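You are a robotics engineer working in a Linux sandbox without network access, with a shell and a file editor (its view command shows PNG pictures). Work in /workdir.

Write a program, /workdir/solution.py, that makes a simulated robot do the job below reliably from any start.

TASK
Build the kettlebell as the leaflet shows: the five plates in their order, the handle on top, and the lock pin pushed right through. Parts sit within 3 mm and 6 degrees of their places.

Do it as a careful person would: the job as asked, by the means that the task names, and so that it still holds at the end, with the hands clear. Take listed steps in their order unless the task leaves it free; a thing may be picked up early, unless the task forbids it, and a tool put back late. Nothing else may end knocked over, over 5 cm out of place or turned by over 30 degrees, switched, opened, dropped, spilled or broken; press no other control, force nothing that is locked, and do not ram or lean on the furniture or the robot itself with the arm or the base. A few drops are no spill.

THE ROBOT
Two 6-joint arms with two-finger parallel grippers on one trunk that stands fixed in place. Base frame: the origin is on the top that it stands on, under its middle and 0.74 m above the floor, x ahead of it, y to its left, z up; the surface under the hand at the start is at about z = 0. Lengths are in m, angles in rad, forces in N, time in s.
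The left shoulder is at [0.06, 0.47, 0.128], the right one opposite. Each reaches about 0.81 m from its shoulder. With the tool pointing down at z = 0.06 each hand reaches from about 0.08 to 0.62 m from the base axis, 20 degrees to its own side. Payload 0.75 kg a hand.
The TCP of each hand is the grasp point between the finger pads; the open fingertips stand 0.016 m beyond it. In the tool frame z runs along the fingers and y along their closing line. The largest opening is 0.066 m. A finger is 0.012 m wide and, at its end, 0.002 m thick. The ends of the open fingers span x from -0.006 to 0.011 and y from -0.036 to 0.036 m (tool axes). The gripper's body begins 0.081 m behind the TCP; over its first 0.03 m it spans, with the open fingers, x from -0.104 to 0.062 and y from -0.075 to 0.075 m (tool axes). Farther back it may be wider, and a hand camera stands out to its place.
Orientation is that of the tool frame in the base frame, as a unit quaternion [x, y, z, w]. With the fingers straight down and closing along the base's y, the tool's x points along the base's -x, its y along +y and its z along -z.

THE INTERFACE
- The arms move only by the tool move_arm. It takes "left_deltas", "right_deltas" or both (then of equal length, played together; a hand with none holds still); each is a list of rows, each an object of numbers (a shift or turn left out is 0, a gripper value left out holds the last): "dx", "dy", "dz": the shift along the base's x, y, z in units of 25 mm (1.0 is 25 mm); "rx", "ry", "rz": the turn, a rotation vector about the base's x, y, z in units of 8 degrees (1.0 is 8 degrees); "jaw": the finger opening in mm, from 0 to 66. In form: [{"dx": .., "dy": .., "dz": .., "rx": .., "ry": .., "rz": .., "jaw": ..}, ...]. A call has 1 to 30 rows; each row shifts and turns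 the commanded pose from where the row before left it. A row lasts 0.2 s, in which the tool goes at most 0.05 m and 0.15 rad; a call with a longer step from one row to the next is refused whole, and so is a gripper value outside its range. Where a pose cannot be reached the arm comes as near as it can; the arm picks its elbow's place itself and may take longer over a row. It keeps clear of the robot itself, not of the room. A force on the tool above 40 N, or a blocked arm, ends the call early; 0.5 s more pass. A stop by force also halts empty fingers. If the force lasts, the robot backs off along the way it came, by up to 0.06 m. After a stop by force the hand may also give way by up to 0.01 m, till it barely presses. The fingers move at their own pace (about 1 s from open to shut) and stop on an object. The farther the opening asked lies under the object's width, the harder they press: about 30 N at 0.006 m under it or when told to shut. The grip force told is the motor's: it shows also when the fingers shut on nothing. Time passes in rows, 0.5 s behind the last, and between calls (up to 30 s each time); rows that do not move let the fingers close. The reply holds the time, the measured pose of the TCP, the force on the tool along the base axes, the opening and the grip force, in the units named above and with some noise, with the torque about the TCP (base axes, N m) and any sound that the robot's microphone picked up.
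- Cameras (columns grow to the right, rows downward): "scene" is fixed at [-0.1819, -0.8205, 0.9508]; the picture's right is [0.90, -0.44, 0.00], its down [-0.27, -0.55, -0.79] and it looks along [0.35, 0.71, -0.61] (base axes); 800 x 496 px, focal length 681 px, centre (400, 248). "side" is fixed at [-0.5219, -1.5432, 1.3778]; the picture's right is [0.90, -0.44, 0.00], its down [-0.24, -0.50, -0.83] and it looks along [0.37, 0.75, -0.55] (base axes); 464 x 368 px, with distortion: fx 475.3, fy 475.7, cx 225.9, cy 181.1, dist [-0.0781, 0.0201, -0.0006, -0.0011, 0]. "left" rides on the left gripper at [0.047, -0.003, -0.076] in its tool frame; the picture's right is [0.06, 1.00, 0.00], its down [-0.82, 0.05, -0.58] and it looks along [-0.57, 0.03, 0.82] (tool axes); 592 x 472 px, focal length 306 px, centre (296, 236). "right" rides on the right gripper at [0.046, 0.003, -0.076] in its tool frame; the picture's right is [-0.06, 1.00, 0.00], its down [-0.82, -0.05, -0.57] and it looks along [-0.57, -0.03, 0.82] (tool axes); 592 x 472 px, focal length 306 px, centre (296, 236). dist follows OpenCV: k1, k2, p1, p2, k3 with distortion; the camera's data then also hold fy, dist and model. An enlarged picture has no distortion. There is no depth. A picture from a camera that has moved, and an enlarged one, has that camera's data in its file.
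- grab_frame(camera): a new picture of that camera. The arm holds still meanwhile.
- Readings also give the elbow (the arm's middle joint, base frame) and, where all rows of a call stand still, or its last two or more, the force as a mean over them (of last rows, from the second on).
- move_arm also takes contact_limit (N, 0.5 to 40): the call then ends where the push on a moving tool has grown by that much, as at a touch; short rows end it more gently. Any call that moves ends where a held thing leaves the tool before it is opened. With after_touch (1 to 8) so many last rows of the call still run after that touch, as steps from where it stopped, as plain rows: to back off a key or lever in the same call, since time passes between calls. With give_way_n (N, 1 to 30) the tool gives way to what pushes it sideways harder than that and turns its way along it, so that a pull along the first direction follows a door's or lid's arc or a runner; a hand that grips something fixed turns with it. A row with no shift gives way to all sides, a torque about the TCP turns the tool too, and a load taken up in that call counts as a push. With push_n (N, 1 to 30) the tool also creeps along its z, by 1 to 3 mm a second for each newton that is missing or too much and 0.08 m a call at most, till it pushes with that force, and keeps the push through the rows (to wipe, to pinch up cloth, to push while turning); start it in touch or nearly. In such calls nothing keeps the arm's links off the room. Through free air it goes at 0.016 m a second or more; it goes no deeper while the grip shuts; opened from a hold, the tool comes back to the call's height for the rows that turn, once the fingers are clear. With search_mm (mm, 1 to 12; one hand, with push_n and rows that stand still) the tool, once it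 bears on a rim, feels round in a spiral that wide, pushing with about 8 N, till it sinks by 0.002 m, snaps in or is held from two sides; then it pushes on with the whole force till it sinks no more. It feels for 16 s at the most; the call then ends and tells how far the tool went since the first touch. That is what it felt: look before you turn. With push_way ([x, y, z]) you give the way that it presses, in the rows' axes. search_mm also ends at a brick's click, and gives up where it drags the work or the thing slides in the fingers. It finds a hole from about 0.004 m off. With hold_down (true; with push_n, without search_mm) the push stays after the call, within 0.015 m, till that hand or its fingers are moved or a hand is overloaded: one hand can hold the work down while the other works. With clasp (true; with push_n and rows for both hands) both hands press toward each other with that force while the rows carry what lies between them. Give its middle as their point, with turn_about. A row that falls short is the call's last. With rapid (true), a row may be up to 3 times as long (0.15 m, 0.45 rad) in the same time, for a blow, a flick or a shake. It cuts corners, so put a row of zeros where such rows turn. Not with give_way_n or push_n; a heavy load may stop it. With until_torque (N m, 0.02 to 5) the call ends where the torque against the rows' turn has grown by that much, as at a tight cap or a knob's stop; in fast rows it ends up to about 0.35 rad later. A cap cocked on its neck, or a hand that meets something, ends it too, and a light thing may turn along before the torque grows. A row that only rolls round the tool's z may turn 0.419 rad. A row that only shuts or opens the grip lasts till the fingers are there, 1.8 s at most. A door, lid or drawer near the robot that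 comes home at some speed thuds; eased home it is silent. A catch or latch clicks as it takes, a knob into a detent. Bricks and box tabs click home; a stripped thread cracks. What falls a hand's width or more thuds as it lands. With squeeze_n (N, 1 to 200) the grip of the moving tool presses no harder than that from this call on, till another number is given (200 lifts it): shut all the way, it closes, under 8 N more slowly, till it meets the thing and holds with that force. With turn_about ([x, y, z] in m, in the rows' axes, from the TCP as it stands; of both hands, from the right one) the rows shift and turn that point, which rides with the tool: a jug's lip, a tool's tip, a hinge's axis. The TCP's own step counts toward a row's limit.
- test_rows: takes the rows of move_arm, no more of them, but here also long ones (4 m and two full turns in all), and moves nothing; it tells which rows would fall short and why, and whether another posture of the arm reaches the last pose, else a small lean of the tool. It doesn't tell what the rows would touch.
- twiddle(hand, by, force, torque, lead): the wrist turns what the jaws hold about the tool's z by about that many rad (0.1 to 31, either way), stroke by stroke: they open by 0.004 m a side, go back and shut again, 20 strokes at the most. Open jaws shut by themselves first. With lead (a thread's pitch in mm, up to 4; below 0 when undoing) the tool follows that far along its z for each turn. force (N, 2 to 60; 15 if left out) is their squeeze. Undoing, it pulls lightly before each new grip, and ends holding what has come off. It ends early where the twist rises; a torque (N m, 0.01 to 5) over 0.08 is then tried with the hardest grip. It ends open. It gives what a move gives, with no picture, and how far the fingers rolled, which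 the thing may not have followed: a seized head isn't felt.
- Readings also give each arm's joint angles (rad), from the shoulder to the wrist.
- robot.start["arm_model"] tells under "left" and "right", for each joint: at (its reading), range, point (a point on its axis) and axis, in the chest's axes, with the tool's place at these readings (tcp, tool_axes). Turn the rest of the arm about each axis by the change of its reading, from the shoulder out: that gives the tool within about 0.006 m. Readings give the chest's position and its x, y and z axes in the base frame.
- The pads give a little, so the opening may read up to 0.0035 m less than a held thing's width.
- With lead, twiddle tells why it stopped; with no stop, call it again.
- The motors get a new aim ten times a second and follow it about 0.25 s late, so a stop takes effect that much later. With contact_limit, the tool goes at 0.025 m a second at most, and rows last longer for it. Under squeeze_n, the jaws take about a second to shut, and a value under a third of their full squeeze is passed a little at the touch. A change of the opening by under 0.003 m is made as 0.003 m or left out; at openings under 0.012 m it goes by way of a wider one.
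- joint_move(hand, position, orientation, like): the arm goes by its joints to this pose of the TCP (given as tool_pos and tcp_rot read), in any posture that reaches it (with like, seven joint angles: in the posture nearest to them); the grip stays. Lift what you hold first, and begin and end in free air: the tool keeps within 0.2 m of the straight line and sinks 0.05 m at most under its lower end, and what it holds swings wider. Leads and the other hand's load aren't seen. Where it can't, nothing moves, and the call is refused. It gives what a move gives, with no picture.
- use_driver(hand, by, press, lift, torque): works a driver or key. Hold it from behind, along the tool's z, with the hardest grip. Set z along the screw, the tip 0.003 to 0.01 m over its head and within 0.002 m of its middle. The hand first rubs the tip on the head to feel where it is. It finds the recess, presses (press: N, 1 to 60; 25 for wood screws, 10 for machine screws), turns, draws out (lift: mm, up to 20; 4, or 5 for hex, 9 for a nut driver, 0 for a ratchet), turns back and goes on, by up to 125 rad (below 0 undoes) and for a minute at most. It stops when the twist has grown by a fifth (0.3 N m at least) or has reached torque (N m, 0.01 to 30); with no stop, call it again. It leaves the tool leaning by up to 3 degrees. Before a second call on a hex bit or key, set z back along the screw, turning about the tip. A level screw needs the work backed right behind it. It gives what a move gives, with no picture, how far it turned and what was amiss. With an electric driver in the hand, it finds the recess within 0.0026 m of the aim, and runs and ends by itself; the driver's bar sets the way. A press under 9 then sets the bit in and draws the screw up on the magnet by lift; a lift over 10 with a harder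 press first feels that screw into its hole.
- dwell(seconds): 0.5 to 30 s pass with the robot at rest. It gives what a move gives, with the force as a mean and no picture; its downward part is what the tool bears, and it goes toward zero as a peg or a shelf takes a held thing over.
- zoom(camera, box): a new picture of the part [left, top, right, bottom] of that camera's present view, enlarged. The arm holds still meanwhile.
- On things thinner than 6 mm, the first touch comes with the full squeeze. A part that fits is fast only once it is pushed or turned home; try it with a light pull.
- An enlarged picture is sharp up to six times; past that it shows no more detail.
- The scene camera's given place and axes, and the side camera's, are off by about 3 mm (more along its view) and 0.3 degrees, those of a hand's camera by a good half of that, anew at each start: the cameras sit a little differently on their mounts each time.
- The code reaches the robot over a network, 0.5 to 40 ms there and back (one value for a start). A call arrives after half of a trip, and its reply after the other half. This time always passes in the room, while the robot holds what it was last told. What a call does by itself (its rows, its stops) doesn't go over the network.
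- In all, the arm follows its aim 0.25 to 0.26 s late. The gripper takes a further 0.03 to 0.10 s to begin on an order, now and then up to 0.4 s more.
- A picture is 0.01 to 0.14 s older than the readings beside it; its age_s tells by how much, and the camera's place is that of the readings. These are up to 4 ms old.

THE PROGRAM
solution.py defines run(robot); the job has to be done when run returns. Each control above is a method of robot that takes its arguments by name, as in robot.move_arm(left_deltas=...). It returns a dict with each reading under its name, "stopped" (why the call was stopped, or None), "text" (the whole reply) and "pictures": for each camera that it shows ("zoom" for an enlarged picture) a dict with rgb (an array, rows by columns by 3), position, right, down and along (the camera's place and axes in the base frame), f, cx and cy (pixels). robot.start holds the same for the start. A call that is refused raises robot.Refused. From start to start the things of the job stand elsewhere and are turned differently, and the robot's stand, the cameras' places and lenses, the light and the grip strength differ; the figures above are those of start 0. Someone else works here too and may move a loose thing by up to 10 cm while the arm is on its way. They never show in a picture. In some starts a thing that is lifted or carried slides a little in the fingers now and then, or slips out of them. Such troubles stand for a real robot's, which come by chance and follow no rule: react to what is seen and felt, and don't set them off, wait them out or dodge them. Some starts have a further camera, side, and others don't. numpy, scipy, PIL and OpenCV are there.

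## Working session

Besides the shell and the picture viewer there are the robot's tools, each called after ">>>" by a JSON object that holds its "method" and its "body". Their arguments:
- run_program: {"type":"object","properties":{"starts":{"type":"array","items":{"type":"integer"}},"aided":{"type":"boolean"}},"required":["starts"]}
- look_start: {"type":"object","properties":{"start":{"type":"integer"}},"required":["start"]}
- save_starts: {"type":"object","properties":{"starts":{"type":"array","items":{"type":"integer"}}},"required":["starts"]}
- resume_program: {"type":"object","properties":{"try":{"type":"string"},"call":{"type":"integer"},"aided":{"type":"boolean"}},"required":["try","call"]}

Start 0 reads:
t: 0.0
left_tool_pos: [0.3182, 0.2721, 0.3032]
left_tcp_rot: [0.001, 1.0, 0.003, -0.004]
left_contact_force: [-0.2, -0.6, 0.2]
left_torque: [0.02, 0.03, 0.02]
left_grip_width: 0.0659
left_grasp_force: 0.1
left_joint angles: [0.654, -0.079, 0.0, 1.412, 0.002, 1.82, 0.651]
left_elbow: [0.0882, 0.4481, 0.432]
right_tool_pos: [0.349, -0.0595, 0.2246]
right_tcp_rot: [0.0, 1.0, -0.007, -0.004]
right_contact_force: [-0.6, -0.7, -0.3]
right_torque: [0.01, -0.01, -0.03]
right_grip_width: 0.0659
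right_grasp_force: 0.1
right_joint angles: [0.958, 0.59, 0.0, 0.709, 0.0, 1.859, 0.956]
right_elbow: [0.1841, -0.293, 0.3441]
chest position: [-0.0, -0.0001, 0.1281]
chest axes: [[1.0, -0.0004, 0.0], [0.0004, 1.0, 0.0], [0.0, 0.0, 1.0]]
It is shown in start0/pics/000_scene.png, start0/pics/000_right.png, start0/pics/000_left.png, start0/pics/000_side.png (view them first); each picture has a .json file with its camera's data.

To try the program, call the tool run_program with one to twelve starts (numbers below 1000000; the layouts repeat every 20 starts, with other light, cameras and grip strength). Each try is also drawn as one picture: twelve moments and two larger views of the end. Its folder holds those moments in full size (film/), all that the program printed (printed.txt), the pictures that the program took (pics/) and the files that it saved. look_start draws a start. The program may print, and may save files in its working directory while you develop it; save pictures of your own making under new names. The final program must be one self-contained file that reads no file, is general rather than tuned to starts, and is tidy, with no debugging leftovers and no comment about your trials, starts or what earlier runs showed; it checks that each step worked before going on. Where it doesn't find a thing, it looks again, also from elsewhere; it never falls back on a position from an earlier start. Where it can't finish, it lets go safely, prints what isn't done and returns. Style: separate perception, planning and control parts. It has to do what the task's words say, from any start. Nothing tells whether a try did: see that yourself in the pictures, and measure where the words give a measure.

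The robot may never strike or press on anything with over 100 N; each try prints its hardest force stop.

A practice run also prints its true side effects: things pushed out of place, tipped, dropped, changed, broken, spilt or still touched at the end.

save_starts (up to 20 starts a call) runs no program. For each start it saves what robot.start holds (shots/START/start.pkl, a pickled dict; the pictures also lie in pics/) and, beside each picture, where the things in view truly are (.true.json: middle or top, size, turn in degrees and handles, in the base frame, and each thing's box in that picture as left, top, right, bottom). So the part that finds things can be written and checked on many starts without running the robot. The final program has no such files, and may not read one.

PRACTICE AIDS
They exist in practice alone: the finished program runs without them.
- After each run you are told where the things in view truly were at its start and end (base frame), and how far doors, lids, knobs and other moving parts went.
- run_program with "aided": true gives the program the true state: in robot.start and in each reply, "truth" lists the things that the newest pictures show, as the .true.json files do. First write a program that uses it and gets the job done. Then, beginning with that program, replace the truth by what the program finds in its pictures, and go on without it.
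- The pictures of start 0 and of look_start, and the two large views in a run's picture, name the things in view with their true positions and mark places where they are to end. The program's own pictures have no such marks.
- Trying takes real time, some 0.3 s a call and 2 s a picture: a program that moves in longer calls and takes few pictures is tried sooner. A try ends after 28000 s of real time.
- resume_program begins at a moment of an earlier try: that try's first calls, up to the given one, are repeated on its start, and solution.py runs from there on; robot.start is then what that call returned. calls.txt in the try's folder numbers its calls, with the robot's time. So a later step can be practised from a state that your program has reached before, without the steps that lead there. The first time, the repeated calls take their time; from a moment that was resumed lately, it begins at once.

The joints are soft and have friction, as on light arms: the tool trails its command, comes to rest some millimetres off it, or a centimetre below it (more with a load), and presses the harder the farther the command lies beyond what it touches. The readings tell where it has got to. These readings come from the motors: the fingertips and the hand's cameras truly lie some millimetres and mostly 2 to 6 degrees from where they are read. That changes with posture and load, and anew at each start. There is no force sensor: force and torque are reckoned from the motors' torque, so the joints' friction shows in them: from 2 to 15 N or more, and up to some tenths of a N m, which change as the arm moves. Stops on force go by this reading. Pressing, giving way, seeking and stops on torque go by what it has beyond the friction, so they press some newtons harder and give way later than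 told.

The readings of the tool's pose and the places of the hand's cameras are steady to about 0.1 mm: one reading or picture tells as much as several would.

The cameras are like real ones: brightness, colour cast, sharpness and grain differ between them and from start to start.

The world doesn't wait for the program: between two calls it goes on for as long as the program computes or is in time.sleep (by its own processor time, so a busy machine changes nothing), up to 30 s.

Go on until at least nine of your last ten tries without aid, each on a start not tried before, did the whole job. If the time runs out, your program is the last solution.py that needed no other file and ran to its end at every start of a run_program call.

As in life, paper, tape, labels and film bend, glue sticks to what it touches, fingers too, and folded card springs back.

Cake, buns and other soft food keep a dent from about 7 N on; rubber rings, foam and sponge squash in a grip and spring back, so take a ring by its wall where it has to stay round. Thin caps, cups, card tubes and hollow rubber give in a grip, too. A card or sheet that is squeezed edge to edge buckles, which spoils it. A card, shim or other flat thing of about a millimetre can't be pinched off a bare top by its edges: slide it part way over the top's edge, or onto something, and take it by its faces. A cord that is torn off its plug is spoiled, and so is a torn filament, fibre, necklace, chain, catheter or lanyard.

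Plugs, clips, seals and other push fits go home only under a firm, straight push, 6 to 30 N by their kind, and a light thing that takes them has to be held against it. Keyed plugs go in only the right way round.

```bash
cd /workdir; ls -laR . | head -50; for f in start0/pics/*.json; do echo $f; cat $f; echo; done; nproc; python3 -c "import cv2, scipy, numpy; print(cv2.__version__, scipy.__version__, numpy.__version__)"
```

```text
.:
total 16
drwxr-xr-x  4 agent agent 4096 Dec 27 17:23 .
drwxr-xr-x 22 root  root  4096 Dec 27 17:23 ..
drwxr-xr-x  2 agent agent 4096 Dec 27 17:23 pics
drwxr-xr-x  3 agent agent 4096 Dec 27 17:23 start0

./pics:
total 8
drwxr-xr-x 2 agent agent 4096 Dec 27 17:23 .
drwxr-xr-x 4 agent agent 4096 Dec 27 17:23 ..

./start0:
total 12
drwxr-xr-x 3 agent agent 4096 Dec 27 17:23 .
drwxr-xr-x 4 agent agent 4096 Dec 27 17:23 ..
drwxr-xr-x 2 agent agent 4096 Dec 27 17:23 pics

./start0/pics:
total 1512
drwxr-xr-x 2 agent agent   4096 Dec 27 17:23 .
drwxr-xr-x 3 agent agent   4096 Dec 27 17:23 ..
-rw-r--r-- 1 agent agent    197 Jan  1  1970 000_left.json
-rw-r--r-- 1 agent agent 351452 Jan  1  1970 000_left.png
-rw-r--r-- 1 agent agent    200 Jan  1  1970 000_right.json
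-rw-r--r-- 1 agent agent 296977 Jan  1  1970 000_right.png
-rw-r--r-- 1 agent agent    198 Jan  1  1970 000_scene.json
-rw-r--r-- 1 agent agent 605403 Jan  1  1970 000_scene.png
-rw-r--r-- 1 agent agent    280 Jan  1  1970 000_side.json
-rw-r--r-- 1 agent agent 262429 Jan  1  1970 000_side.png
start0/pics/000_left.json
{"position": [0.2729, 0.2694, 0.3795], "right": [-0.0578, 0.9983, 0.0063], "down": [0.8214, 0.0439, 0.5686], "along": [0.5674, 0.038, -0.8226], "f": 306.4, "cx": 296.0, "cy": 236.0, "age_s": 0.037}
start0/pics/000_right.json
{"position": [0.3035, -0.0556, 0.302], "right": [0.0591, 0.9981, -0.0138], "down": [0.8222, -0.0409, 0.5678], "along": [0.5661, -0.0449, -0.8231], "f": 306.4, "cx": 296.0, "cy": 236.0, "age_s": 0.027}
start0/pics/000_scene.json
{"position": [-0.1819, -0.8205, 0.9508], "right": [0.899, -0.438, 0.0], "down": [-0.2679, -0.5498, -0.7912], "along": [0.3466, 0.7112, -0.6116], "f": 681.4, "cx": 400.0, "cy": 248.0, "age_s": 0.081}
start0/pics/000_side.json
{"position": [-0.5219, -1.5432, 1.3778], "right": [0.8982, -0.4396, 0.0], "down": [-0.2434, -0.4973, -0.8327], "along": [0.3661, 0.7479, -0.5537], "f": 475.3, "cx": 225.9, "cy": 181.1, "fy": 475.7, "dist": [-0.0781, 0.0201, -0.0006, -0.0011, 0], "model": "radial", "age_s": 0.119}
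2
4.12.0 1.16.1 2.3.5
```

View /workdir/start0/pics/000_scene.png

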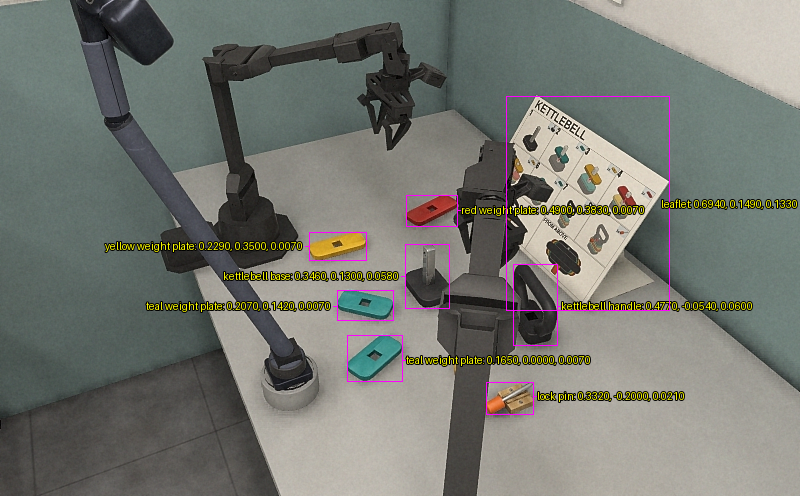

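View /workdir/start0/pics/000_right.png

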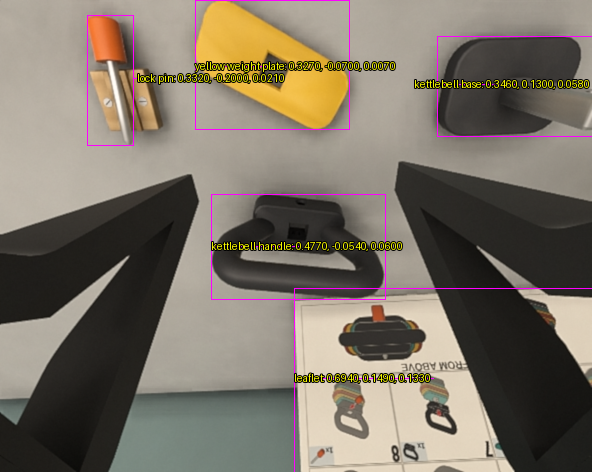

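View /workdir/start0/pics/000_left.png

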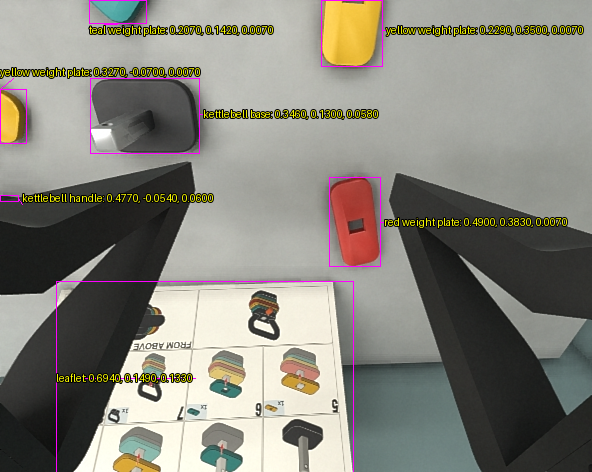

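View /workdir/start0/pics/000_side.png

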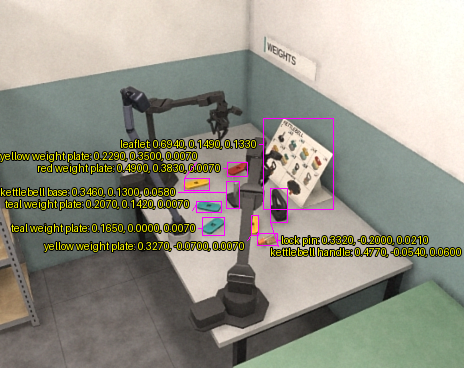

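>>> {"method": "save_starts", "body": {"starts": [0,1,2,3,4,5,6,7,8,9,10,11,12,13,14,15,16,17,18,19]}}

```text
shots/0: start.pkl, pics/000_scene.true.json, pics/000_right.true.json, pics/000_left.true.json, pics/000_side.true.json
shots/1: start.pkl, pics/000_scene.true.json, pics/000_right.true.json, pics/000_left.true.json, pics/000_side.true.json
shots/2: start.pkl, pics/000_scene.true.json, pics/000_right.true.json, pics/000_left.true.json, pics/000_side.true.json
shots/3: start.pkl, pics/000_scene.true.json, pics/000_right.true.json, pics/000_left.true.json, pics/000_side.true.json
shots/4: start.pkl, pics/000_scene.true.json, pics/000_right.true.json, pics/000_left.true.json, pics/000_side.true.json
shots/5: start.pkl, pics/000_scene.true.json, pics/000_right.true.json, pics/000_left.true.json, pics/000_side.true.json
shots/6: start.pkl, pics/000_scene.true.json, pics/000_right.true.json, pics/000_left.true.json, pics/000_side.true.json
shots/7: start.pkl, pics/000_scene.true.json, pics/000_right.true.json, pics/000_left.true.json, pics/000_side.true.json
shots/8: start.pkl, pics/000_scene.true.json, pics/000_right.true.json, pics/000_left.true.json, pics/000_side.true.json
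shots/9: start.pkl, pics/000_scene.true.json, pics/000_right.true.json, pics/000_left.true.json, pics/000_side.true.json
shots/10: start.pkl, pics/000_scene.true.json, pics/000_right.true.json, pics/000_left.true.json, pics/000_side.true.json
shots/11: start.pkl, pics/000_scene.true.json, pics/000_right.true.json, pics/000_left.true.json, pics/000_side.true.json
shots/12: start.pkl, pics/000_scene.true.json, pics/000_right.true.json, pics/000_left.true.json, pics/000_side.true.json
shots/13: start.pkl, pics/000_scene.true.json, pics/000_right.true.json, pics/000_left.true.json, pics/000_side.true.json
shots/14: start.pkl, pics/000_scene.true.json, pics/000_right.true.json, pics/000_left.true.json, pics/000_side.true.json
shots/15: start.pkl, pics/000_scene.true.json, pics/000_right.true.json, pics/000_left.true.json, pics/000_side.true.json
shots/16: start.pkl, pics/000_scene.true.json, pics/000_right.true.json, pics/000_left.true.json, pics/000_side.true.json
shots/17: start.pkl, pics/000_scene.true.json, pics/000_right.true.json, pics/000_left.true.json, pics/000_side.true.json
shots/18: start.pkl, pics/000_scene.true.json, pics/000_right.true.json, pics/000_left.true.json, pics/000_side.true.json
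shots/19: start.pkl, pics/000_scene.true.json, pics/000_right.true.json, pics/000_left.true.json, pics/000_side.true.json
```

>>> {"method": "look_start", "body": {"start": 1}}

```text
t: 0.0
left_tool_pos: [0.327, 0.1366, 0.2269]
left_tcp_rot: [0.001, 1.0, 0.005, -0.004]
left_contact_force: [0.1, -0.1, 0.9]
left_torque: [0.03, 0.0, 0.01]
left_grip_width: 0.0659
left_grasp_force: 0.2
left_joint angles: [0.895, 0.244, 0.0, 1.255, 0.0, 1.656, 0.894]
left_elbow: [0.1421, 0.3681, 0.4049]
right_tool_pos: [0.3103, -0.1713, 0.2616]
right_tcp_rot: [0.0, 1.0, -0.003, -0.003]
right_contact_force: [0.4, 0.9, 0.8]
right_torque: [-0.02, 0.02, -0.01]
right_grip_width: 0.0659
right_grasp_force: 0.0
right_joint angles: [0.873, 0.119, 0.0, 1.311, 0.002, 1.721, 0.871]
right_elbow: [0.1209, -0.398, 0.4189]
chest position: [0.0001, 0.0, 0.128]
chest axes: [[1.0, -0.0004, 0.0], [0.0004, 1.0, 0.0], [0.0, 0.0, 1.0]]
pictures: runs/002_start1/pics/000_scene.png, runs/002_start1/pics/000_right.png, runs/002_start1/pics/000_left.png, runs/002_start1/pics/000_side.png
```

```bash
cd /workdir; ls shots/0 shots/0/pics; cat shots/0/pics/000_scene.true.json; echo; python3 - <<'E'
import pickle
s=pickle.load(open('shots/0/start.pkl','rb'))
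for k,v in s.items():
    if k=='pictures':
        for c,p in v.items(): print(c,{a:(b if a!='rgb' else b.shape) for a,b in p.items()})
    else: print(k,':',v)
E
```

```text
shots/0:
pics
start.pkl

shots/0/pics:
000_left.json
000_left.png
000_left.true.json
000_right.json
000_right.png
000_right.true.json
000_scene.json
000_scene.png
000_scene.true.json
000_side.json
000_side.png
000_side.true.json
{"time_s": 0.0, "things": [{"name": "teal weight plate", "centre": [0.207, 0.142, 0.007], "size": [0.112, 0.056, 0.013], "yaw": -44.0, "tilt": 0, "foot_top_z": [0.0, 0.013], "box": [337, 290, 393, 320]}, {"name": "yellow weight plate", "centre": [0.327, -0.07, 0.007], "size": [0.128, 0.056, 0.013], "yaw": -118.0, "tilt": 0, "foot_top_z": [0.0, 0.013]}, {"name": "red weight plate", "centre": [0.49, 0.383, 0.007], "size": [0.138, 0.056, 0.013], "yaw": -165.0, "tilt": 0, "foot_top_z": [0.0, 0.013], "box": [406, 195, 457, 226]}, {"name": "yellow weight plate", "centre": [0.229, 0.35, 0.007], "size": [0.128, 0.056, 0.013], "yaw": 178.0, "tilt": 0, "foot_top_z": [0.0, 0.013], "box": [309, 232, 366, 260]}, {"name": "teal weight plate", "centre": [0.165, 0.0, 0.007], "size": [0.112, 0.056, 0.013], "yaw": 24.0, "tilt": 0, "foot_top_z": [0.0, 0.013], "box": [347, 335, 402, 381]}, {"name": "kettlebell handle", "centre": [0.477, -0.054, 0.06], "size": [0.165, 0.056, 0.121], "yaw": -100.0, "tilt": 0, "foot_top_z": [0.0, 0.121], "box": [513, 264, 557, 345]}, {"name": "lock pin", "centre": [0.332, -0.2, 0.021], "size": [0.022, 0.022, 0.094], "yaw": -90.0, "tilt": 103, "foot_top_z": [-0.001, 0.042], "box": [486, 382, 533, 414]}, {"name": "kettlebell base", "centre": [0.346, 0.13, 0.058], "size": [0.104, 0.076, 0.116], "yaw": -90.0, "tilt": 0, "foot_top_z": [0.0, 0.116], "box": [405, 244,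 449, 308]}, {"name": "leaflet", "centre": [0.694, 0.149, 0.133], "size": [0.42, 0.193, 0.265], "yaw": -89.0, "tilt": 0, "foot_top_z": [0.0, 0.265], "box": [506, 96, 669, 310]}]}
stopped : None
text : t: 0.0
left_tool_pos: [0.3182, 0.2721, 0.3032]
left_tcp_rot: [0.001, 1.0, 0.003, -0.004]
left_contact_force: [-0.2, -0.6, 0.2]
left_torque: [0.02, 0.03, 0.02]
left_grip_width: 0.0659
left_grasp_force: 0.1
left_joint angles: [0.654, -0.079, 0.0, 1.412, 0.002, 1.82, 0.651]
left_elbow: [0.0882, 0.4481, 0.432]
right_tool_pos: [0.349, -0.0595, 0.2246]
right_tcp_rot: [0.0, 1.0, -0.007, -0.004]
right_contact_force: [-0.6, -0.7, -0.3]
right_torque: [0.01, -0.01, -0.03]
right_grip_width: 0.0659
right_grasp_force: 0.1
right_joint angles: [0.958, 0.59, 0.0, 0.709, 0.0, 1.859, 0.956]
right_elbow: [0.1841, -0.293, 0.3441]
chest position: [-0.0, -0.0001, 0.1281]
chest axes: [[1.0, -0.0004, 0.0], [0.0004, 1.0, 0.0], [0.0, 0.0, 1.0]]
t : 0.0
left_tool_pos : [0.3182, 0.2721, 0.3032]
left_tcp_rot : [0.001, 1.0, 0.003, -0.004]
left_contact_force : [-0.2, -0.6, 0.2]
left_torque : [0.02, 0.03, 0.02]
left_grip_width : 0.0659
left_grasp_force : 0.1
left_joint angles : [0.654, -0.079, 0.0, 1.412, 0.002, 1.82, 0.651]
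left_elbow : [0.0882, 0.4481, 0.432]
right_tool_pos : [0.349, -0.0595, 0.2246]
right_tcp_rot : [0.0, 1.0, -0.007, -0.004]
right_contact_force : [-0.6, -0.7, -0.3]
right_torque : [0.01, -0.01, -0.03]
right_grip_width : 0.0659
right_grasp_force : 0.1
right_joint angles : [0.958, 0.59, 0.0, 0.709, 0.0, 1.859, 0.956]
right_elbow : [0.1841, -0.293, 0.3441]
chest position : [-0.0, -0.0001, 0.1281]
chest axes : [[1.0, -0.0004, 0.0], [0.0004, 1.0, 0.0], [0.0, 0.0, 1.0]]
scene {'position': array([-0.1819, -0.8205,  0.9508]), 'right': array([ 0.899, -0.438,  0.   ]), 'down': array([-0.2679, -0.5498, -0.7912]), 'along': array([ 0.3466,  0.7112, -0.6116]), 'f': 681.4, 'cx': 400.0, 'cy': 248.0, 'age_s': 0.081, 'rgb': (496, 800, 3)}
right {'position': array([ 0.3035, -0.0556,  0.302 ]), 'right': array([ 0.0591,  0.9981, -0.0138]), 'down': array([ 0.8222, -0.0409,  0.5678]), 'along': array([ 0.5661, -0.0449, -0.8231]), 'f': 306.4, 'cx': 296.0, 'cy': 236.0, 'age_s': 0.027, 'rgb': (472, 592, 3)}
left {'position': array([0.2729, 0.2694, 0.3795]), 'right': array([-0.0578,  0.9983,  0.0063]), 'down': array([0.8214, 0.0439, 0.5686]), 'along': array([ 0.5674,  0.038 , -0.8226]), 'f': 306.4, 'cx': 296.0, 'cy': 236.0, 'age_s': 0.037, 'rgb': (472, 592, 3)}
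side {'position': array([-0.5219, -1.5432,  1.3778]), 'right': array([ 0.8982, -0.4396,  0.    ]), 'down': array([-0.2434, -0.4973, -0.8327]), 'along': array([ 0.3661,  0.7479, -0.5537]), 'f': 475.3, 'cx': 225.9, 'cy': 181.1, 'fy': 475.7, 'dist': array([-0.0781,  0.0201, -0.0006, -0.0011,  0.    ]), 'model': 'radial', 'age_s': 0.119, 'rgb': (368, 464, 3)}
arm_model : {'left': {'at': [0.6538, -0.07941, 0.0, 1.41162, 0.0014, 1.81951, 0.65171], 'range': [[-3.05433, 3.05433], [-1.81514, 1.22173], [0.0, 0.0], [0.03491, 3.10669], [-3.05433, 3.05433], [-1.8326, 2.19911], [-3.05433, 3.05433]], 'point': [[0.06, 0.47, -0.048], [0.06, 0.47, 0.0], [0.06, 0.47, 0.0], [0.0882, 0.4484, 0.3038], [0.2425, 0.3302, 0.3511], [0.3196, 0.2711, 0.3747], [0.3187, 0.2716, 0.27]], 'axis': [[0.0, 0.0, -1.0], [0.6081, 0.7938, 0.0], [0.0, 0.0, 0.0], [0.6081, 0.7938, 0.0], [-0.7713, 0.5909, -0.2363], [0.6084, 0.7936, -0.0013], [0.0089, -0.0052, 0.9999]], 'slides': [False, False, False, False, False, False, False], 'tcp': [0.318, 0.2721, 0.175], 'tool_axes': [[-1.0, 0.0015, 0.0081], [0.0015, 1.0, 0.0052], [-0.0081, 0.0052, -1.0]]}, 'right': {'at': [0.95731, 0.59027, 0.0, 0.70948, 0.00052, 1.8586, 0.95592], 'range': [[-3.05433, 3.05433], [-1.81514, 1.22173], [0.0, 0.0], [0.03491, 3.10669], [-3.05433, 3.05433], [-1.8326, 2.19911], [-3.05433, 3.05433]], 'point': [[0.06, -0.47, -0.048], [0.06, -0.47, 0.0], [0.06, -0.47, 0.0], [0.1846, -0.293, 0.2161], [0.2955, -0.1354, 0.2697], [0.351, -0.0566, 0.2964], [0.3499, -0.0581, 0.1917]], 'axis': [[0.0, 0.0, 1.0], [-0.8177, 0.5757, 0.0], [0.0, 0.0, 0.0], [-0.8177, 0.5757, 0.0], [0.5547, 0.7878, 0.2677], [-0.8178, 0.5755, 0.0005], [-0.0101, -0.0134, -0.9999]], 'slides': [False, False, False, False, False, False, False], 'tcp': [0.3491, -0.0593, 0.0967], 'tool_axes':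 [[-1.0, -0.0008, 0.0093], [-0.001, 0.9999, -0.0134], [-0.0093, -0.0134, -0.9999]]}}
```

View /workdir/runs/002_start1/pics/000_scene.png

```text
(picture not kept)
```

```bash
cd /workdir; python3 - <<'E'
import pickle, json, numpy as np, cv2, glob
for i in range(20):
    s=pickle.load(open(f'shots/{i}/start.pkl','rb'))
    T={}
    for f in glob.glob(f'shots/{i}/pics/*.true.json'):
        for t in json.load(open(f))['things']:
            T[(t['name'],tuple(t['centre']))]=t
    print('---',i, 'L',s['left_tool_pos'],'R',s['right_tool_pos'], list(s['pictures']), s['pictures']['scene']['position'], s['pictures']['scene']['f'], s['pictures']['scene']['rgb'].shape, s['pictures']['left']['f'],s['pictures']['left']['rgb'].shape, s['arm_model']['left']['point'][0], s['chest position'])
    print('   '+'; '.join(f"{k[0].replace(' weight plate','').replace('kettlebell ','')} {t['centre'][0]:.3f},{t['centre'][1]:.3f},{t['centre'][2]:.3f} y{t['yaw']:.0f} s{t['size'][0]*1000:.0f}x{t['size'][1]*1000:.0f}x{t['size'][2]*1000:.0f}" for k,t in sorted(T.items())))
ims=[cv2.resize(cv2.imread(f'shots/{i}/pics/000_scene.png'),(500,310),interpolation=cv2.INTER_AREA) for i in range(20)]
cv2.imwrite('/tmp/sheet.png',np.vstack([np.hstack(ims[r*4:r*4+4]) for r in range(5)]))
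E
```

```text
--- 0 L [0.3182, 0.2721, 0.3032] R [0.349, -0.0595, 0.2246] ['scene', 'right', 'left', 'side'] [-0.1819 -0.8205  0.9508] 681.4 (496, 800, 3) 306.4 (472, 592, 3) [0.06, 0.47, -0.048] [-0.0, -0.0001, 0.1281]
   base 0.346,0.130,0.058 y-90 s104x76x116; handle 0.477,-0.054,0.060 y-100 s165x56x121; leaflet 0.694,0.149,0.133 y-89 s420x193x265; lock pin 0.332,-0.200,0.021 y-90 s22x22x94; red 0.490,0.383,0.007 y-165 s138x56x13; teal 0.165,0.000,0.007 y24 s112x56x13; teal 0.207,0.142,0.007 y-44 s112x56x13; yellow 0.229,0.350,0.007 y178 s128x56x13; yellow 0.327,-0.070,0.007 y-118 s128x56x13
--- 1 L [0.327, 0.1366, 0.2269] R [0.3103, -0.1713, 0.2616] ['scene', 'right', 'left', 'side'] [-0.9142 -1.297   1.5468] 681.4 (496, 800, 3) 306.4 (472, 592, 3) [0.06, 0.47, -0.048] [0.0001, 0.0, 0.128]
   base 0.346,-0.020,0.058 y-90 s104x76x116; handle 0.478,-0.337,0.060 y92 s165x56x121; leaflet 0.680,0.057,0.133 y-94 s420x193x265; lock pin 0.332,-0.350,0.021 y-90 s22x22x94; red 0.515,0.216,0.007 y89 s138x56x13; teal 0.198,-0.103,0.007 y179 s112x56x13; teal 0.213,0.098,0.007 y-65 s112x56x13; yellow 0.348,-0.200,0.007 y94 s128x56x13; yellow 0.374,0.191,0.007 y-69 s128x56x13
--- 2 L [0.3476, 0.0696, 0.2253] R [0.3355, -0.2499, 0.2284] ['scene', 'right', 'left', 'side'] [-0.2668  0.6008  0.6695] 681.4 (496, 800, 3) 306.4 (472, 592, 3) [0.06, 0.47, -0.048] [-0.0, -0.0001, 0.128]
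   base 0.296,-0.020,0.058 y-90 s104x76x116; handle 0.459,-0.111,0.060 y59 s165x56x121; leaflet 0.645,0.040,0.133 y-90 s420x193x265; lock pin 0.282,-0.350,0.021 y-90 s22x22x94; red 0.399,0.073,0.007 y100 s138x56x13; teal 0.047,0.135,0.007 y100 s112x56x13; teal 0.177,-0.099,0.007 y57 s112x56x13; yellow 0.303,-0.211,0.007 y-75 s128x56x13; yellow 0.303,0.221,0.007 y-86 s128x56x13
--- 3 L [0.3312, 0.1266, 0.2485] R [0.3191, -0.1539, 0.2277] ['scene', 'right', 'left', 'side'] [-0.1281  0.4076  0.9179] 681.4 (496, 800, 3) 306.4 (472, 592, 3) [0.06, 0.47, -0.048] [-0.0001, 0.0002, 0.1282]
   base 0.346,0.030,0.058 y-90 s104x76x116; handle 0.523,-0.210,0.060 y150 s165x56x121; leaflet 0.680,0.107,0.133 y-90 s420x193x265; lock pin 0.332,-0.300,0.021 y-90 s22x22x94; red 0.492,0.275,0.007 y-152 s138x56x13; teal 0.183,0.021,0.007 y170 s112x56x13; teal 0.226,-0.140,0.007 y-83 s112x56x13; yellow 0.340,-0.155,0.007 y-84 s128x56x13; yellow 0.343,0.248,0.007 y-89 s128x56x13
--- 4 L [0.2876, 0.3045, 0.3549] R [0.289, -0.0213, 0.225] ['scene', 'right', 'left', 'side'] [ 0.6832 -0.5012  0.6888] 597.6 (496, 800, 3) 306.4 (472, 592, 3) [0.06, 0.47, -0.048] [0.0001, 0.0, 0.1281]
   base 0.346,0.130,0.058 y-90 s104x76x116; handle 0.438,-0.121,0.060 y178 s165x56x121; lock pin 0.332,-0.200,0.021 y-90 s22x22x94; red 0.463,0.363,0.007 y-111 s138x56x13; teal 0.203,0.376,0.007 y179 s112x56x13; teal 0.211,-0.062,0.007 y-112 s112x56x13; yellow 0.325,0.345,0.007 y-101 s128x56x13; yellow 0.457,0.007,0.007 y-29 s128x56x13
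--- 5 L [0.2851, 0.2105, 0.309] R [0.3492, -0.0617, 0.2467] ['scene', 'right', 'left', 'side'] [-0.6294 -1.4099  1.4979] 681.4 (496, 800, 3) 306.4 (472, 592, 3) [0.06, 0.47, -0.048] [0.0002, -0.0001, 0.128]
   base 0.296,0.080,0.058 y-90 s104x76x116; handle 0.502,-0.188,0.060 y-13 s165x56x121; leaflet 0.600,0.199,0.133 y-90 s420x193x265; lock pin 0.282,-0.250,0.021 y-90 s22x22x94; red 0.389,0.098,0.007 y82 s138x56x13; teal 0.116,0.055,0.007 y-116 s112x56x13; teal 0.226,0.264,0.007 y117 s112x56x13; yellow 0.264,-0.170,0.007 y21 s128x56x13; yellow 0.376,0.272,0.007 y-78 s128x56x13
--- 6 L [0.34, 0.1005, 0.226] R [0.3046, -0.1805, 0.2601] ['scene', 'right', 'left', 'side'] [-0.0755  0.6417  0.7462] 672.7 (496, 800, 3) 306.4 (472, 592, 3) [0.06, 0.47, -0.048] [-0.0, 0.0, 0.128]
   base 0.296,0.030,0.058 y-90 s104x76x116; handle 0.424,-0.128,0.060 y94 s165x56x121; leaflet 0.643,0.119,0.133 y-87 s420x193x265; lock pin 0.282,-0.300,0.021 y-90 s22x22x94; red 0.466,0.195,0.007 y87 s138x56x13; teal 0.117,-0.118,0.007 y51 s112x56x13; teal 0.145,0.083,0.007 y-13 s112x56x13; yellow 0.300,-0.118,0.007 y-125 s128x56x13; yellow 0.329,0.255,0.007 y49 s128x56x13
--- 7 L [0.3368, 0.3271, 0.2748] R [0.29, -0.0036, 0.2242] ['scene', 'right', 'left', 'side'] [-0.3951  0.4728  0.8366] 668.8 (496, 800, 3) 306.4 (472, 592, 3) [0.06, 0.47, -0.048] [-0.0001, -0.0, 0.1281]
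   base 0.196,0.080,0.058 y-90 s104x76x116; handle 0.380,-0.166,0.060 y-101 s165x56x121; leaflet 0.510,0.220,0.133 y-80 s420x193x265; lock pin 0.182,-0.250,0.021 y-90 s22x22x94; red 0.283,0.360,0.007 y159 s138x56x13; teal 0.021,-0.165,0.007 y87 s112x56x13; teal 0.057,0.202,0.007 y96 s112x56x13; yellow 0.210,-0.118,0.007 y104 s128x56x13; yellow 0.257,0.210,0.007 y-14 s128x56x13
--- 8 L [0.3129, 0.1663, 0.2475] R [0.3352, -0.1153, 0.2268] ['scene', 'right', 'left', 'side'] [ 0.4638 -0.9346  0.7925] 681.4 (496, 800, 3) 306.4 (472, 592, 3) [0.06, 0.47, -0.048] [-0.0, -0.0001, 0.1282]
   base 0.246,0.080,0.058 y-90 s104x76x116; handle 0.415,-0.127,0.060 y171 s165x56x121; leaflet 0.562,0.187,0.133 y-89 s420x193x265; lock pin 0.232,-0.250,0.021 y-90 s22x22x94; red 0.358,0.207,0.007 y165 s138x56x13; teal 0.130,-0.116,0.007 y74 s112x56x13; teal 0.133,0.197,0.007 y25 s112x56x13; yellow 0.260,-0.093,0.007 y-112 s128x56x13; yellow 0.280,0.341,0.007 y109 s128x56x13
--- 9 L [0.3646, 0.3108, 0.2723] R [0.3474, -0.0686, 0.2255] ['scene', 'right', 'left', 'side'] [-0.3289 -0.4762  0.6726] 681.4 (496, 800, 3) 306.4 (472, 592, 3) [0.06, 0.47, -0.048] [0.0001, -0.0, 0.1278]
   base 0.346,0.130,0.058 y-90 s104x76x116; handle 0.487,-0.126,0.060 y87 s165x56x121; leaflet 0.663,0.261,0.133 y-88 s420x193x265; lock pin 0.332,-0.200,0.021 y-90 s22x22x94; red 0.468,0.298,0.007 y-9 s138x56x13; teal 0.095,0.227,0.007 y102 s112x56x13; teal 0.141,-0.041,0.007 y146 s112x56x13; yellow 0.307,0.368,0.007 y-98 s128x56x13; yellow 0.325,-0.065,0.007 y-96 s128x56x13
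--- 10 L [0.3349, 0.1161, 0.2584] R [0.3099, -0.1718, 0.2538] ['scene', 'right', 'left', 'side'] [-0.5885 -0.8605  1.3592] 681.4 (496, 800, 3) 306.4 (472, 592, 3) [0.06, 0.47, -0.048] [-0.0002, -0.0, 0.1281]
   base 0.296,0.030,0.058 y-90 s104x76x116; handle 0.493,-0.242,0.060 y24 s165x56x121; leaflet 0.618,0.162,0.133 y-89 s420x193x265; lock pin 0.282,-0.300,0.021 y-90 s22x22x94; red 0.427,0.219,0.007 y-86 s138x56x13; teal 0.095,0.102,0.007 y-115 s112x56x13; teal 0.158,-0.215,0.007 y-23 s112x56x13; yellow 0.335,0.181,0.007 y-98 s128x56x13; yellow 0.337,-0.094,0.007 y-157 s128x56x13
--- 11 L [0.2801, 0.2169, 0.3128] R [0.3485, -0.0642, 0.2252] ['scene', 'right', 'left', 'side'] [-0.1849 -0.3929  0.8283] 642.5 (496, 800, 3) 306.4 (472, 592, 3) [0.06, 0.47, -0.048] [-0.0003, 0.0, 0.1279]
   base 0.346,0.130,0.058 y-90 s104x76x116; handle 0.537,-0.129,0.060 y135 s165x56x121; leaflet 0.662,0.293,0.133 y-89 s420x193x265; lock pin 0.332,-0.200,0.021 y-90 s22x22x94; red 0.481,0.240,0.007 y85 s138x56x13; teal 0.133,0.200,0.007 y-82 s112x56x13; teal 0.137,-0.010,0.007 y150 s112x56x13; yellow 0.337,-0.064,0.007 y-104 s128x56x13; yellow 0.362,0.280,0.007 y-113 s128x56x13
--- 12 L [0.3238, 0.3078, 0.3323] R [0.3955, -0.4701, 0.2046] ['scene', 'right', 'left', 'side'] [ 0.0493 -0.649   0.8983] 561.7 (496, 800, 3) 306.4 (472, 592, 3) [0.06, 0.47, -0.048] [-0.0001, 0.0, 0.1279]
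   base 0.346,0.130,0.058 y-90 s104x76x116; handle 0.533,0.022,0.060 y105 s165x56x121; lock pin 0.332,-0.200,0.021 y-90 s22x22x94; red 0.488,0.354,0.007 y31 s138x56x13; teal 0.167,0.054,0.007 y-13 s112x56x13; teal 0.259,0.311,0.007 y72 s112x56x13; yellow 0.361,0.418,0.007 y-96 s128x56x13; yellow 0.363,-0.017,0.007 y-102 s128x56x13
--- 13 L [0.351, 0.0529, 0.2256] R [0.2932, -0.1988, 0.2928] ['scene', 'right', 'left', 'side'] [-0.1818  0.4325  0.9146] 665.0 (496, 800, 3) 306.4 (472, 592, 3) [0.06, 0.47, -0.048] [0.0, -0.0, 0.128]
   base 0.246,0.080,0.058 y-90 s104x76x116; handle 0.370,-0.094,0.060 y0 s165x56x121; leaflet 0.595,0.111,0.133 y-92 s420x193x265; lock pin 0.232,-0.250,0.021 y-90 s22x22x94; red 0.399,0.064,0.007 y-132 s138x56x13; teal 0.052,0.126,0.007 y-49 s112x56x13; teal 0.071,-0.184,0.007 y86 s112x56x13; yellow 0.135,-0.045,0.007 y-156 s128x56x13; yellow 0.277,0.254,0.007 y-128 s128x56x13
--- 14 L [0.3645, 0.2065, 0.2272] R [0.3402, -0.0984, 0.2264] ['scene', 'right', 'left', 'side'] [-0.1413 -0.4396  0.6976] 649.0 (496, 800, 3) 306.4 (472, 592, 3) [0.06, 0.47, -0.048] [-0.0, 0.0001, 0.128]
   base 0.346,0.130,0.058 y-90 s104x76x116; handle 0.424,0.007,0.060 y-173 s165x56x121; leaflet 0.689,0.200,0.133 y-91 s420x193x265; lock pin 0.332,-0.200,0.021 y-90 s22x22x94; red 0.467,0.164,0.007 y122 s138x56x13; teal 0.215,0.184,0.007 y123 s112x56x13; teal 0.307,-0.099,0.007 y1 s112x56x13; yellow 0.266,0.406,0.007 y-20 s128x56x13; yellow 0.480,-0.115,0.007 y165 s128x56x13
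--- 15 L [0.3497, 0.0589, 0.226] R [0.3362, -0.2488, 0.2793] ['scene', 'right', 'left', 'side'] [0.6791 0.4119 0.8738] 464.0 (496, 800, 3) 306.4 (472, 592, 3) [0.06, 0.47, -0.048] [0.0, -0.0001, 0.1279]
   base 0.346,-0.020,0.058 y-90 s104x76x116; handle 0.481,-0.182,0.060 y-105 s165x56x121; leaflet 0.696,0.104,0.133 y-91 s420x193x265; lock pin 0.332,-0.350,0.021 y-90 s22x22x94; red 0.486,0.043,0.007 y-145 s138x56x13; teal 0.198,0.129,0.007 y-106 s112x56x13; teal 0.220,-0.256,0.007 y-68 s112x56x13; yellow 0.333,0.144,0.007 y-111 s128x56x13; yellow 0.347,-0.211,0.007 y-64 s128x56x13
--- 16 L [0.3306, 0.1281, 0.2662] R [0.3379, -0.1058, 0.2258] ['scene', 'right', 'left', 'side'] [-0.1229 -0.3554  0.8641] 560.7 (496, 800, 3) 306.4 (472, 592, 3) [0.06, 0.47, -0.048] [0.0001, 0.0002, 0.1282]
   base 0.296,0.080,0.058 y-90 s104x76x116; handle 0.434,-0.064,0.060 y158 s165x56x121; leaflet 0.634,0.140,0.133 y-90 s420x193x265; lock pin 0.282,-0.250,0.021 y-90 s22x22x94; red 0.476,0.145,0.007 y-101 s138x56x13; teal 0.141,0.122,0.007 y43 s112x56x13; teal 0.156,-0.034,0.007 y125 s112x56x13; yellow 0.282,-0.053,0.007 y-93 s128x56x13; yellow 0.311,0.332,0.007 y113 s128x56x13
--- 17 L [0.3312, 0.127, 0.2268] R [0.3205, -0.1506, 0.2268] ['scene', 'right', 'left', 'side'] [ 0.6005 -0.2677  0.9178] 469.2 (496, 800, 3) 306.4 (472, 592, 3) [0.06, 0.47, -0.048] [-0.0001, -0.0, 0.1281]
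   base 0.296,0.030,0.058 y-90 s104x76x116; handle 0.411,-0.015,0.060 y91 s165x56x121; leaflet 0.621,-0.015,0.133 y-88 s420x193x265; lock pin 0.282,-0.300,0.021 y-90 s22x22x94; red 0.420,0.198,0.007 y-142 s138x56x13; teal 0.075,0.178,0.007 y75 s112x56x13; teal 0.133,-0.122,0.007 y-99 s112x56x13; yellow 0.250,-0.156,0.007 y-103 s128x56x13; yellow 0.264,0.272,0.007 y81 s128x56x13
--- 18 L [0.3476, 0.2332, 0.2561] R [0.3484, -0.0644, 0.2254] ['scene', 'right', 'left', 'side'] [-0.3206 -0.6363  1.2   ] 681.4 (496, 800, 3) 306.4 (472, 592, 3) [0.06, 0.47, -0.048] [-0.0001, 0.0002, 0.1281]
   base 0.296,0.080,0.058 y-90 s104x76x116; handle 0.441,-0.048,0.060 y81 s165x56x121; leaflet 0.631,0.108,0.133 y-89 s420x193x265; lock pin 0.282,-0.250,0.021 y-90 s22x22x94; red 0.438,0.314,0.007 y-139 s138x56x13; teal 0.013,0.196,0.007 y23 s112x56x13; teal 0.173,-0.134,0.007 y49 s112x56x13; yellow 0.272,0.247,0.007 y136 s128x56x13; yellow 0.298,-0.105,0.007 y-96 s128x56x13
--- 19 L [0.3554, 0.2214, 0.2271] R [0.3432, -0.088, 0.2251] ['scene', 'right', 'left', 'side'] [0.6836 0.5077 0.8582] 476.7 (496, 800, 3) 306.4 (472, 592, 3) [0.06, 0.47, -0.048] [-0.0, 0.0002, 0.1282]
   base 0.346,0.030,0.058 y-90 s104x76x116; handle 0.501,-0.077,0.060 y91 s165x56x121; leaflet 0.688,0.036,0.133 y-94 s420x193x265; lock pin 0.332,-0.300,0.021 y-90 s22x22x94; red 0.483,0.286,0.007 y56 s138x56x13; teal 0.114,-0.079,0.007 y-80 s112x56x13; teal 0.139,0.268,0.007 y-87 s112x56x13; yellow 0.291,-0.154,0.007 y-100 s128x56x13; yellow 0.324,0.237,0.007 y40 s128x56x13
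```

View /tmp/sheet.png

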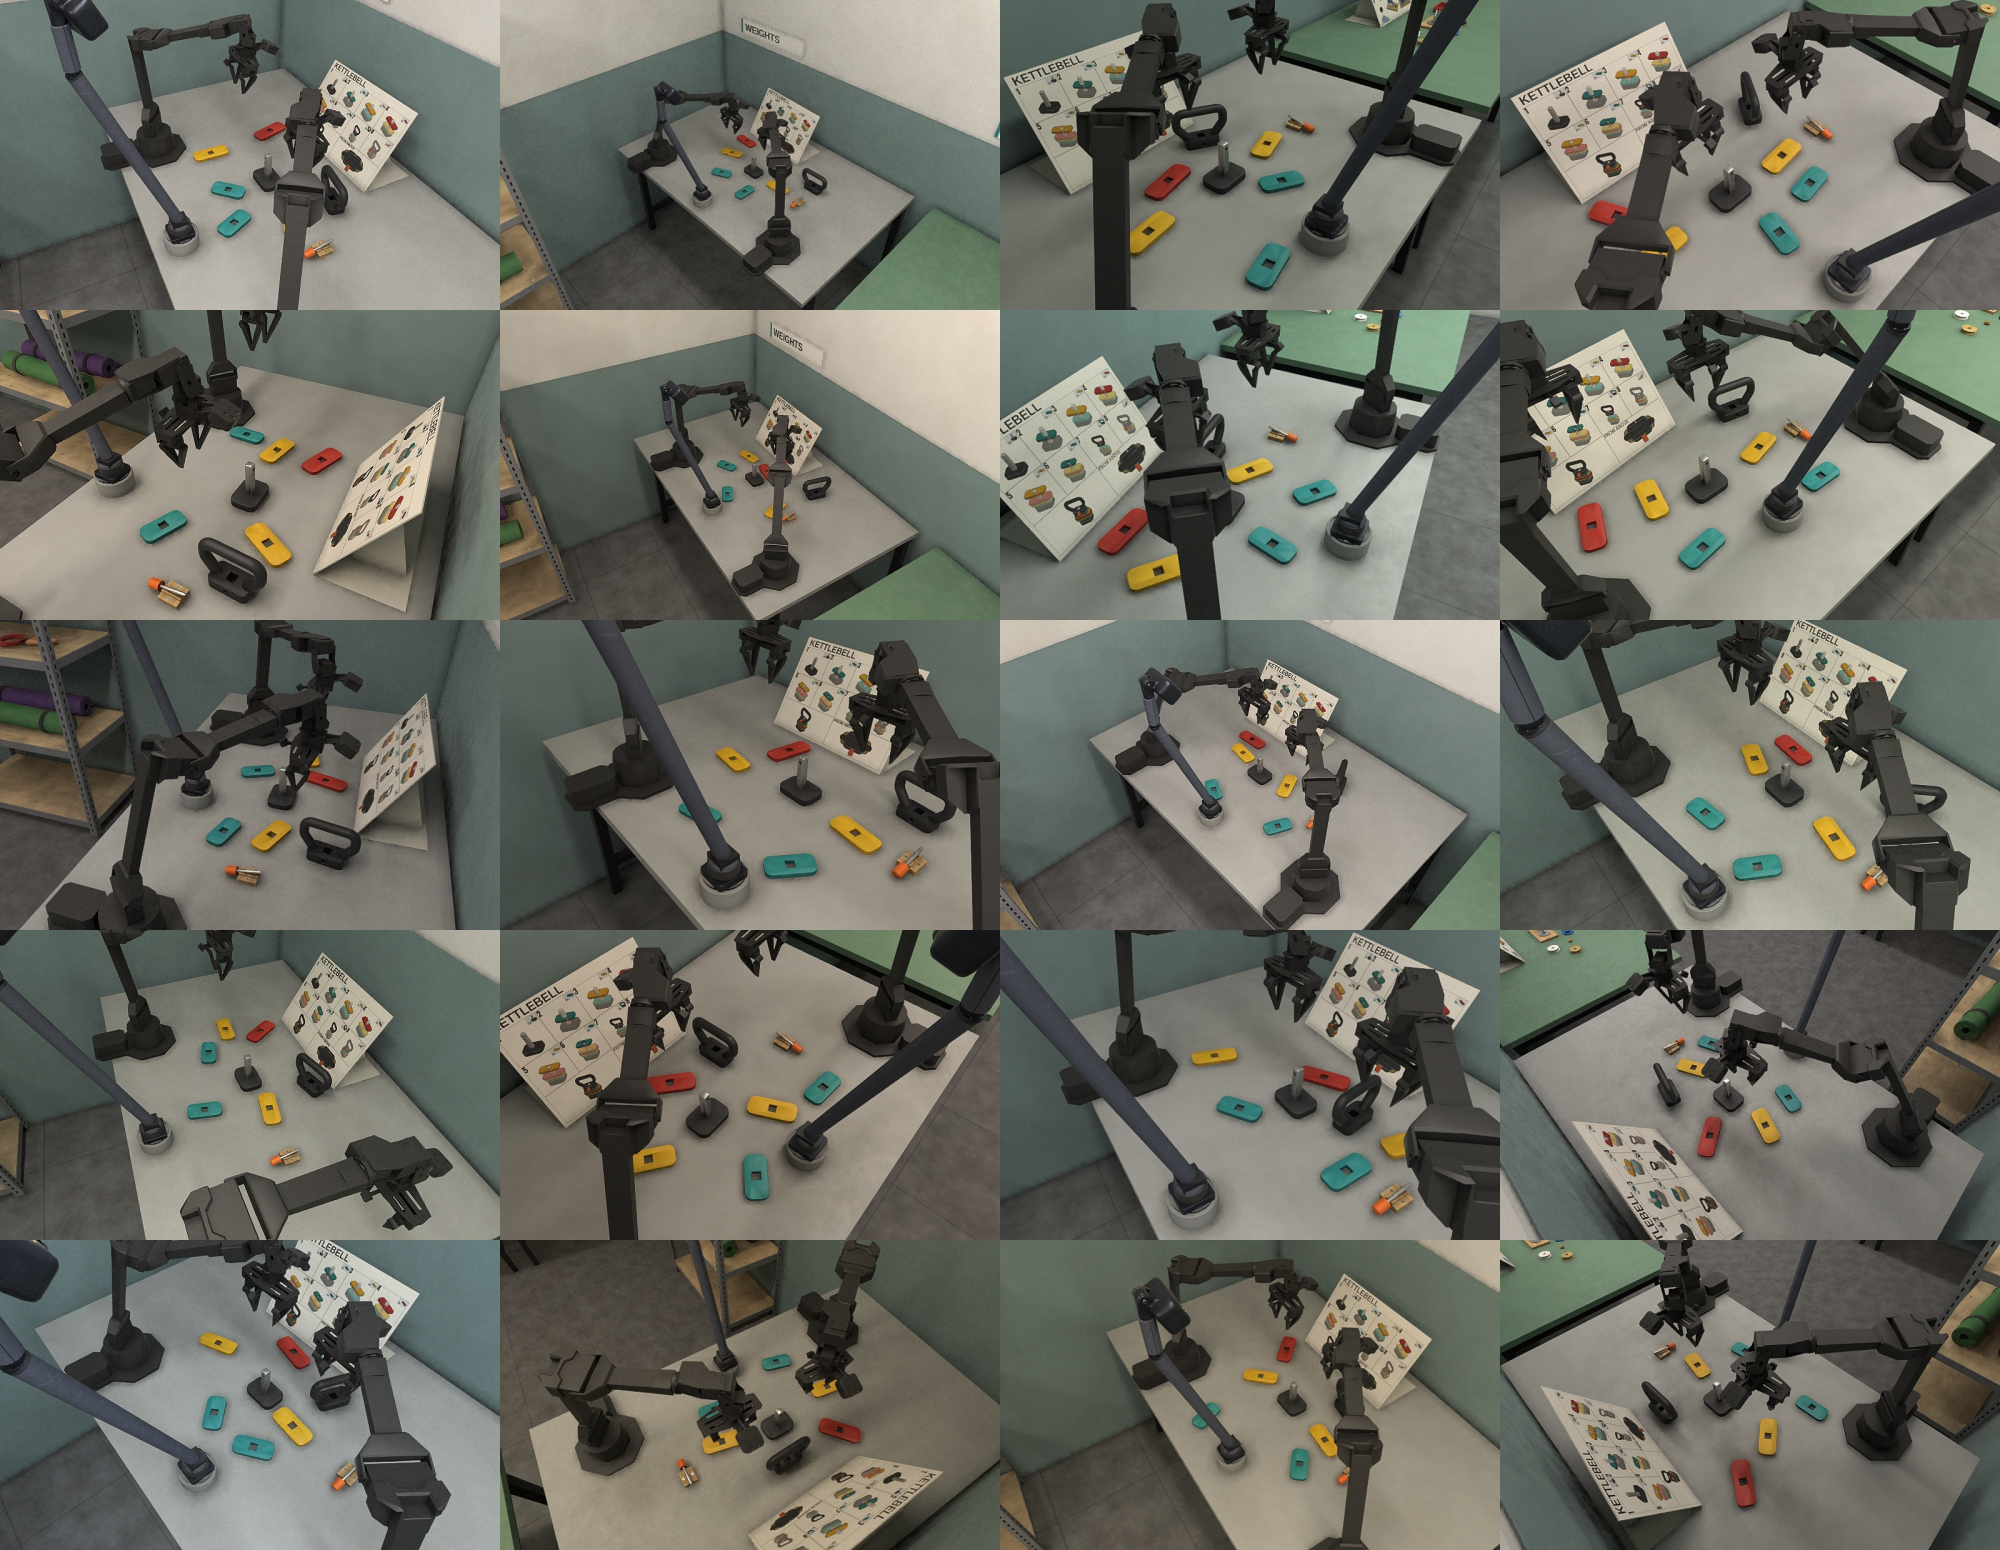

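```bash
cd /workdir; cat > solution.py <<'E'
import numpy as np, cv2
from scipy.spatial.transform import Rotation as Rot
def goto(robot, st, hand, p, R=None):
    p0=np.array(st[hand+'_tool_pos']); R0=Rot.from_quat(st[hand+'_tcp_rot'])
    d=np.array(p)-p0; rv=np.zeros(3) if R is None else (R*R0.inv()).as_rotvec()
    n=int(max(1,np.ceil(np.linalg.norm(d)/0.03),np.ceil(np.linalg.norm(rv)/0.12)))
    row=dict(zip(['dx','dy','dz','rx','ry','rz'],[float(x) for x in list(d/n/0.025)+list(np.degrees(rv)/n/8)]))
    r=robot.move_arm(**{hand+'_deltas':[row]*n})
    print(r['text']); print(list(r['pictures']) if 'pictures' in r else None, [k for k in r])
    return r
DOWN=Rot.from_quat([0,1,0,0])
def run(robot):
    st=robot.start
    st=goto(robot,st,'right',[0.35,-0.3,0.25],DOWN)
    st=goto(robot,st,'left',[0.42,0.15,0.28],Rot.from_euler('y',-20,degrees=True)*DOWN)
    r=robot.grab_frame(camera='left'); print(r['text'])
    r=robot.zoom(camera='left',box=[100,0,500,320]); print(r['text'], {k:(v if k!='rgb' else v.shape) for k,v in r['pictures']['zoom'].items()})
    r=robot.zoom(camera='scene',box=[500,90,680,310])
    st=goto(robot,st,'left',[0.25,0.13,0.12],Rot.from_euler('y',-20,degrees=True)*DOWN)
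    r=robot.zoom(camera='left',box=[150,0,450,240])
    st=goto(robot,st,'right',[0.33,-0.2,0.10],DOWN)
    r=robot.zoom(camera='right',box=[150,0,450,240])
    st=goto(robot,st,'right',[0.36,-0.054,0.10],Rot.from_euler('y',-25,degrees=True)*DOWN)
    r=robot.zoom(camera='right',box=[100,0,500,320])
    r=robot.zoom(camera='scene',box=[470,360,560,430])
    r=robot.zoom(camera='scene',box=[330,230,460,390])
E
```

```text
(no output)
```

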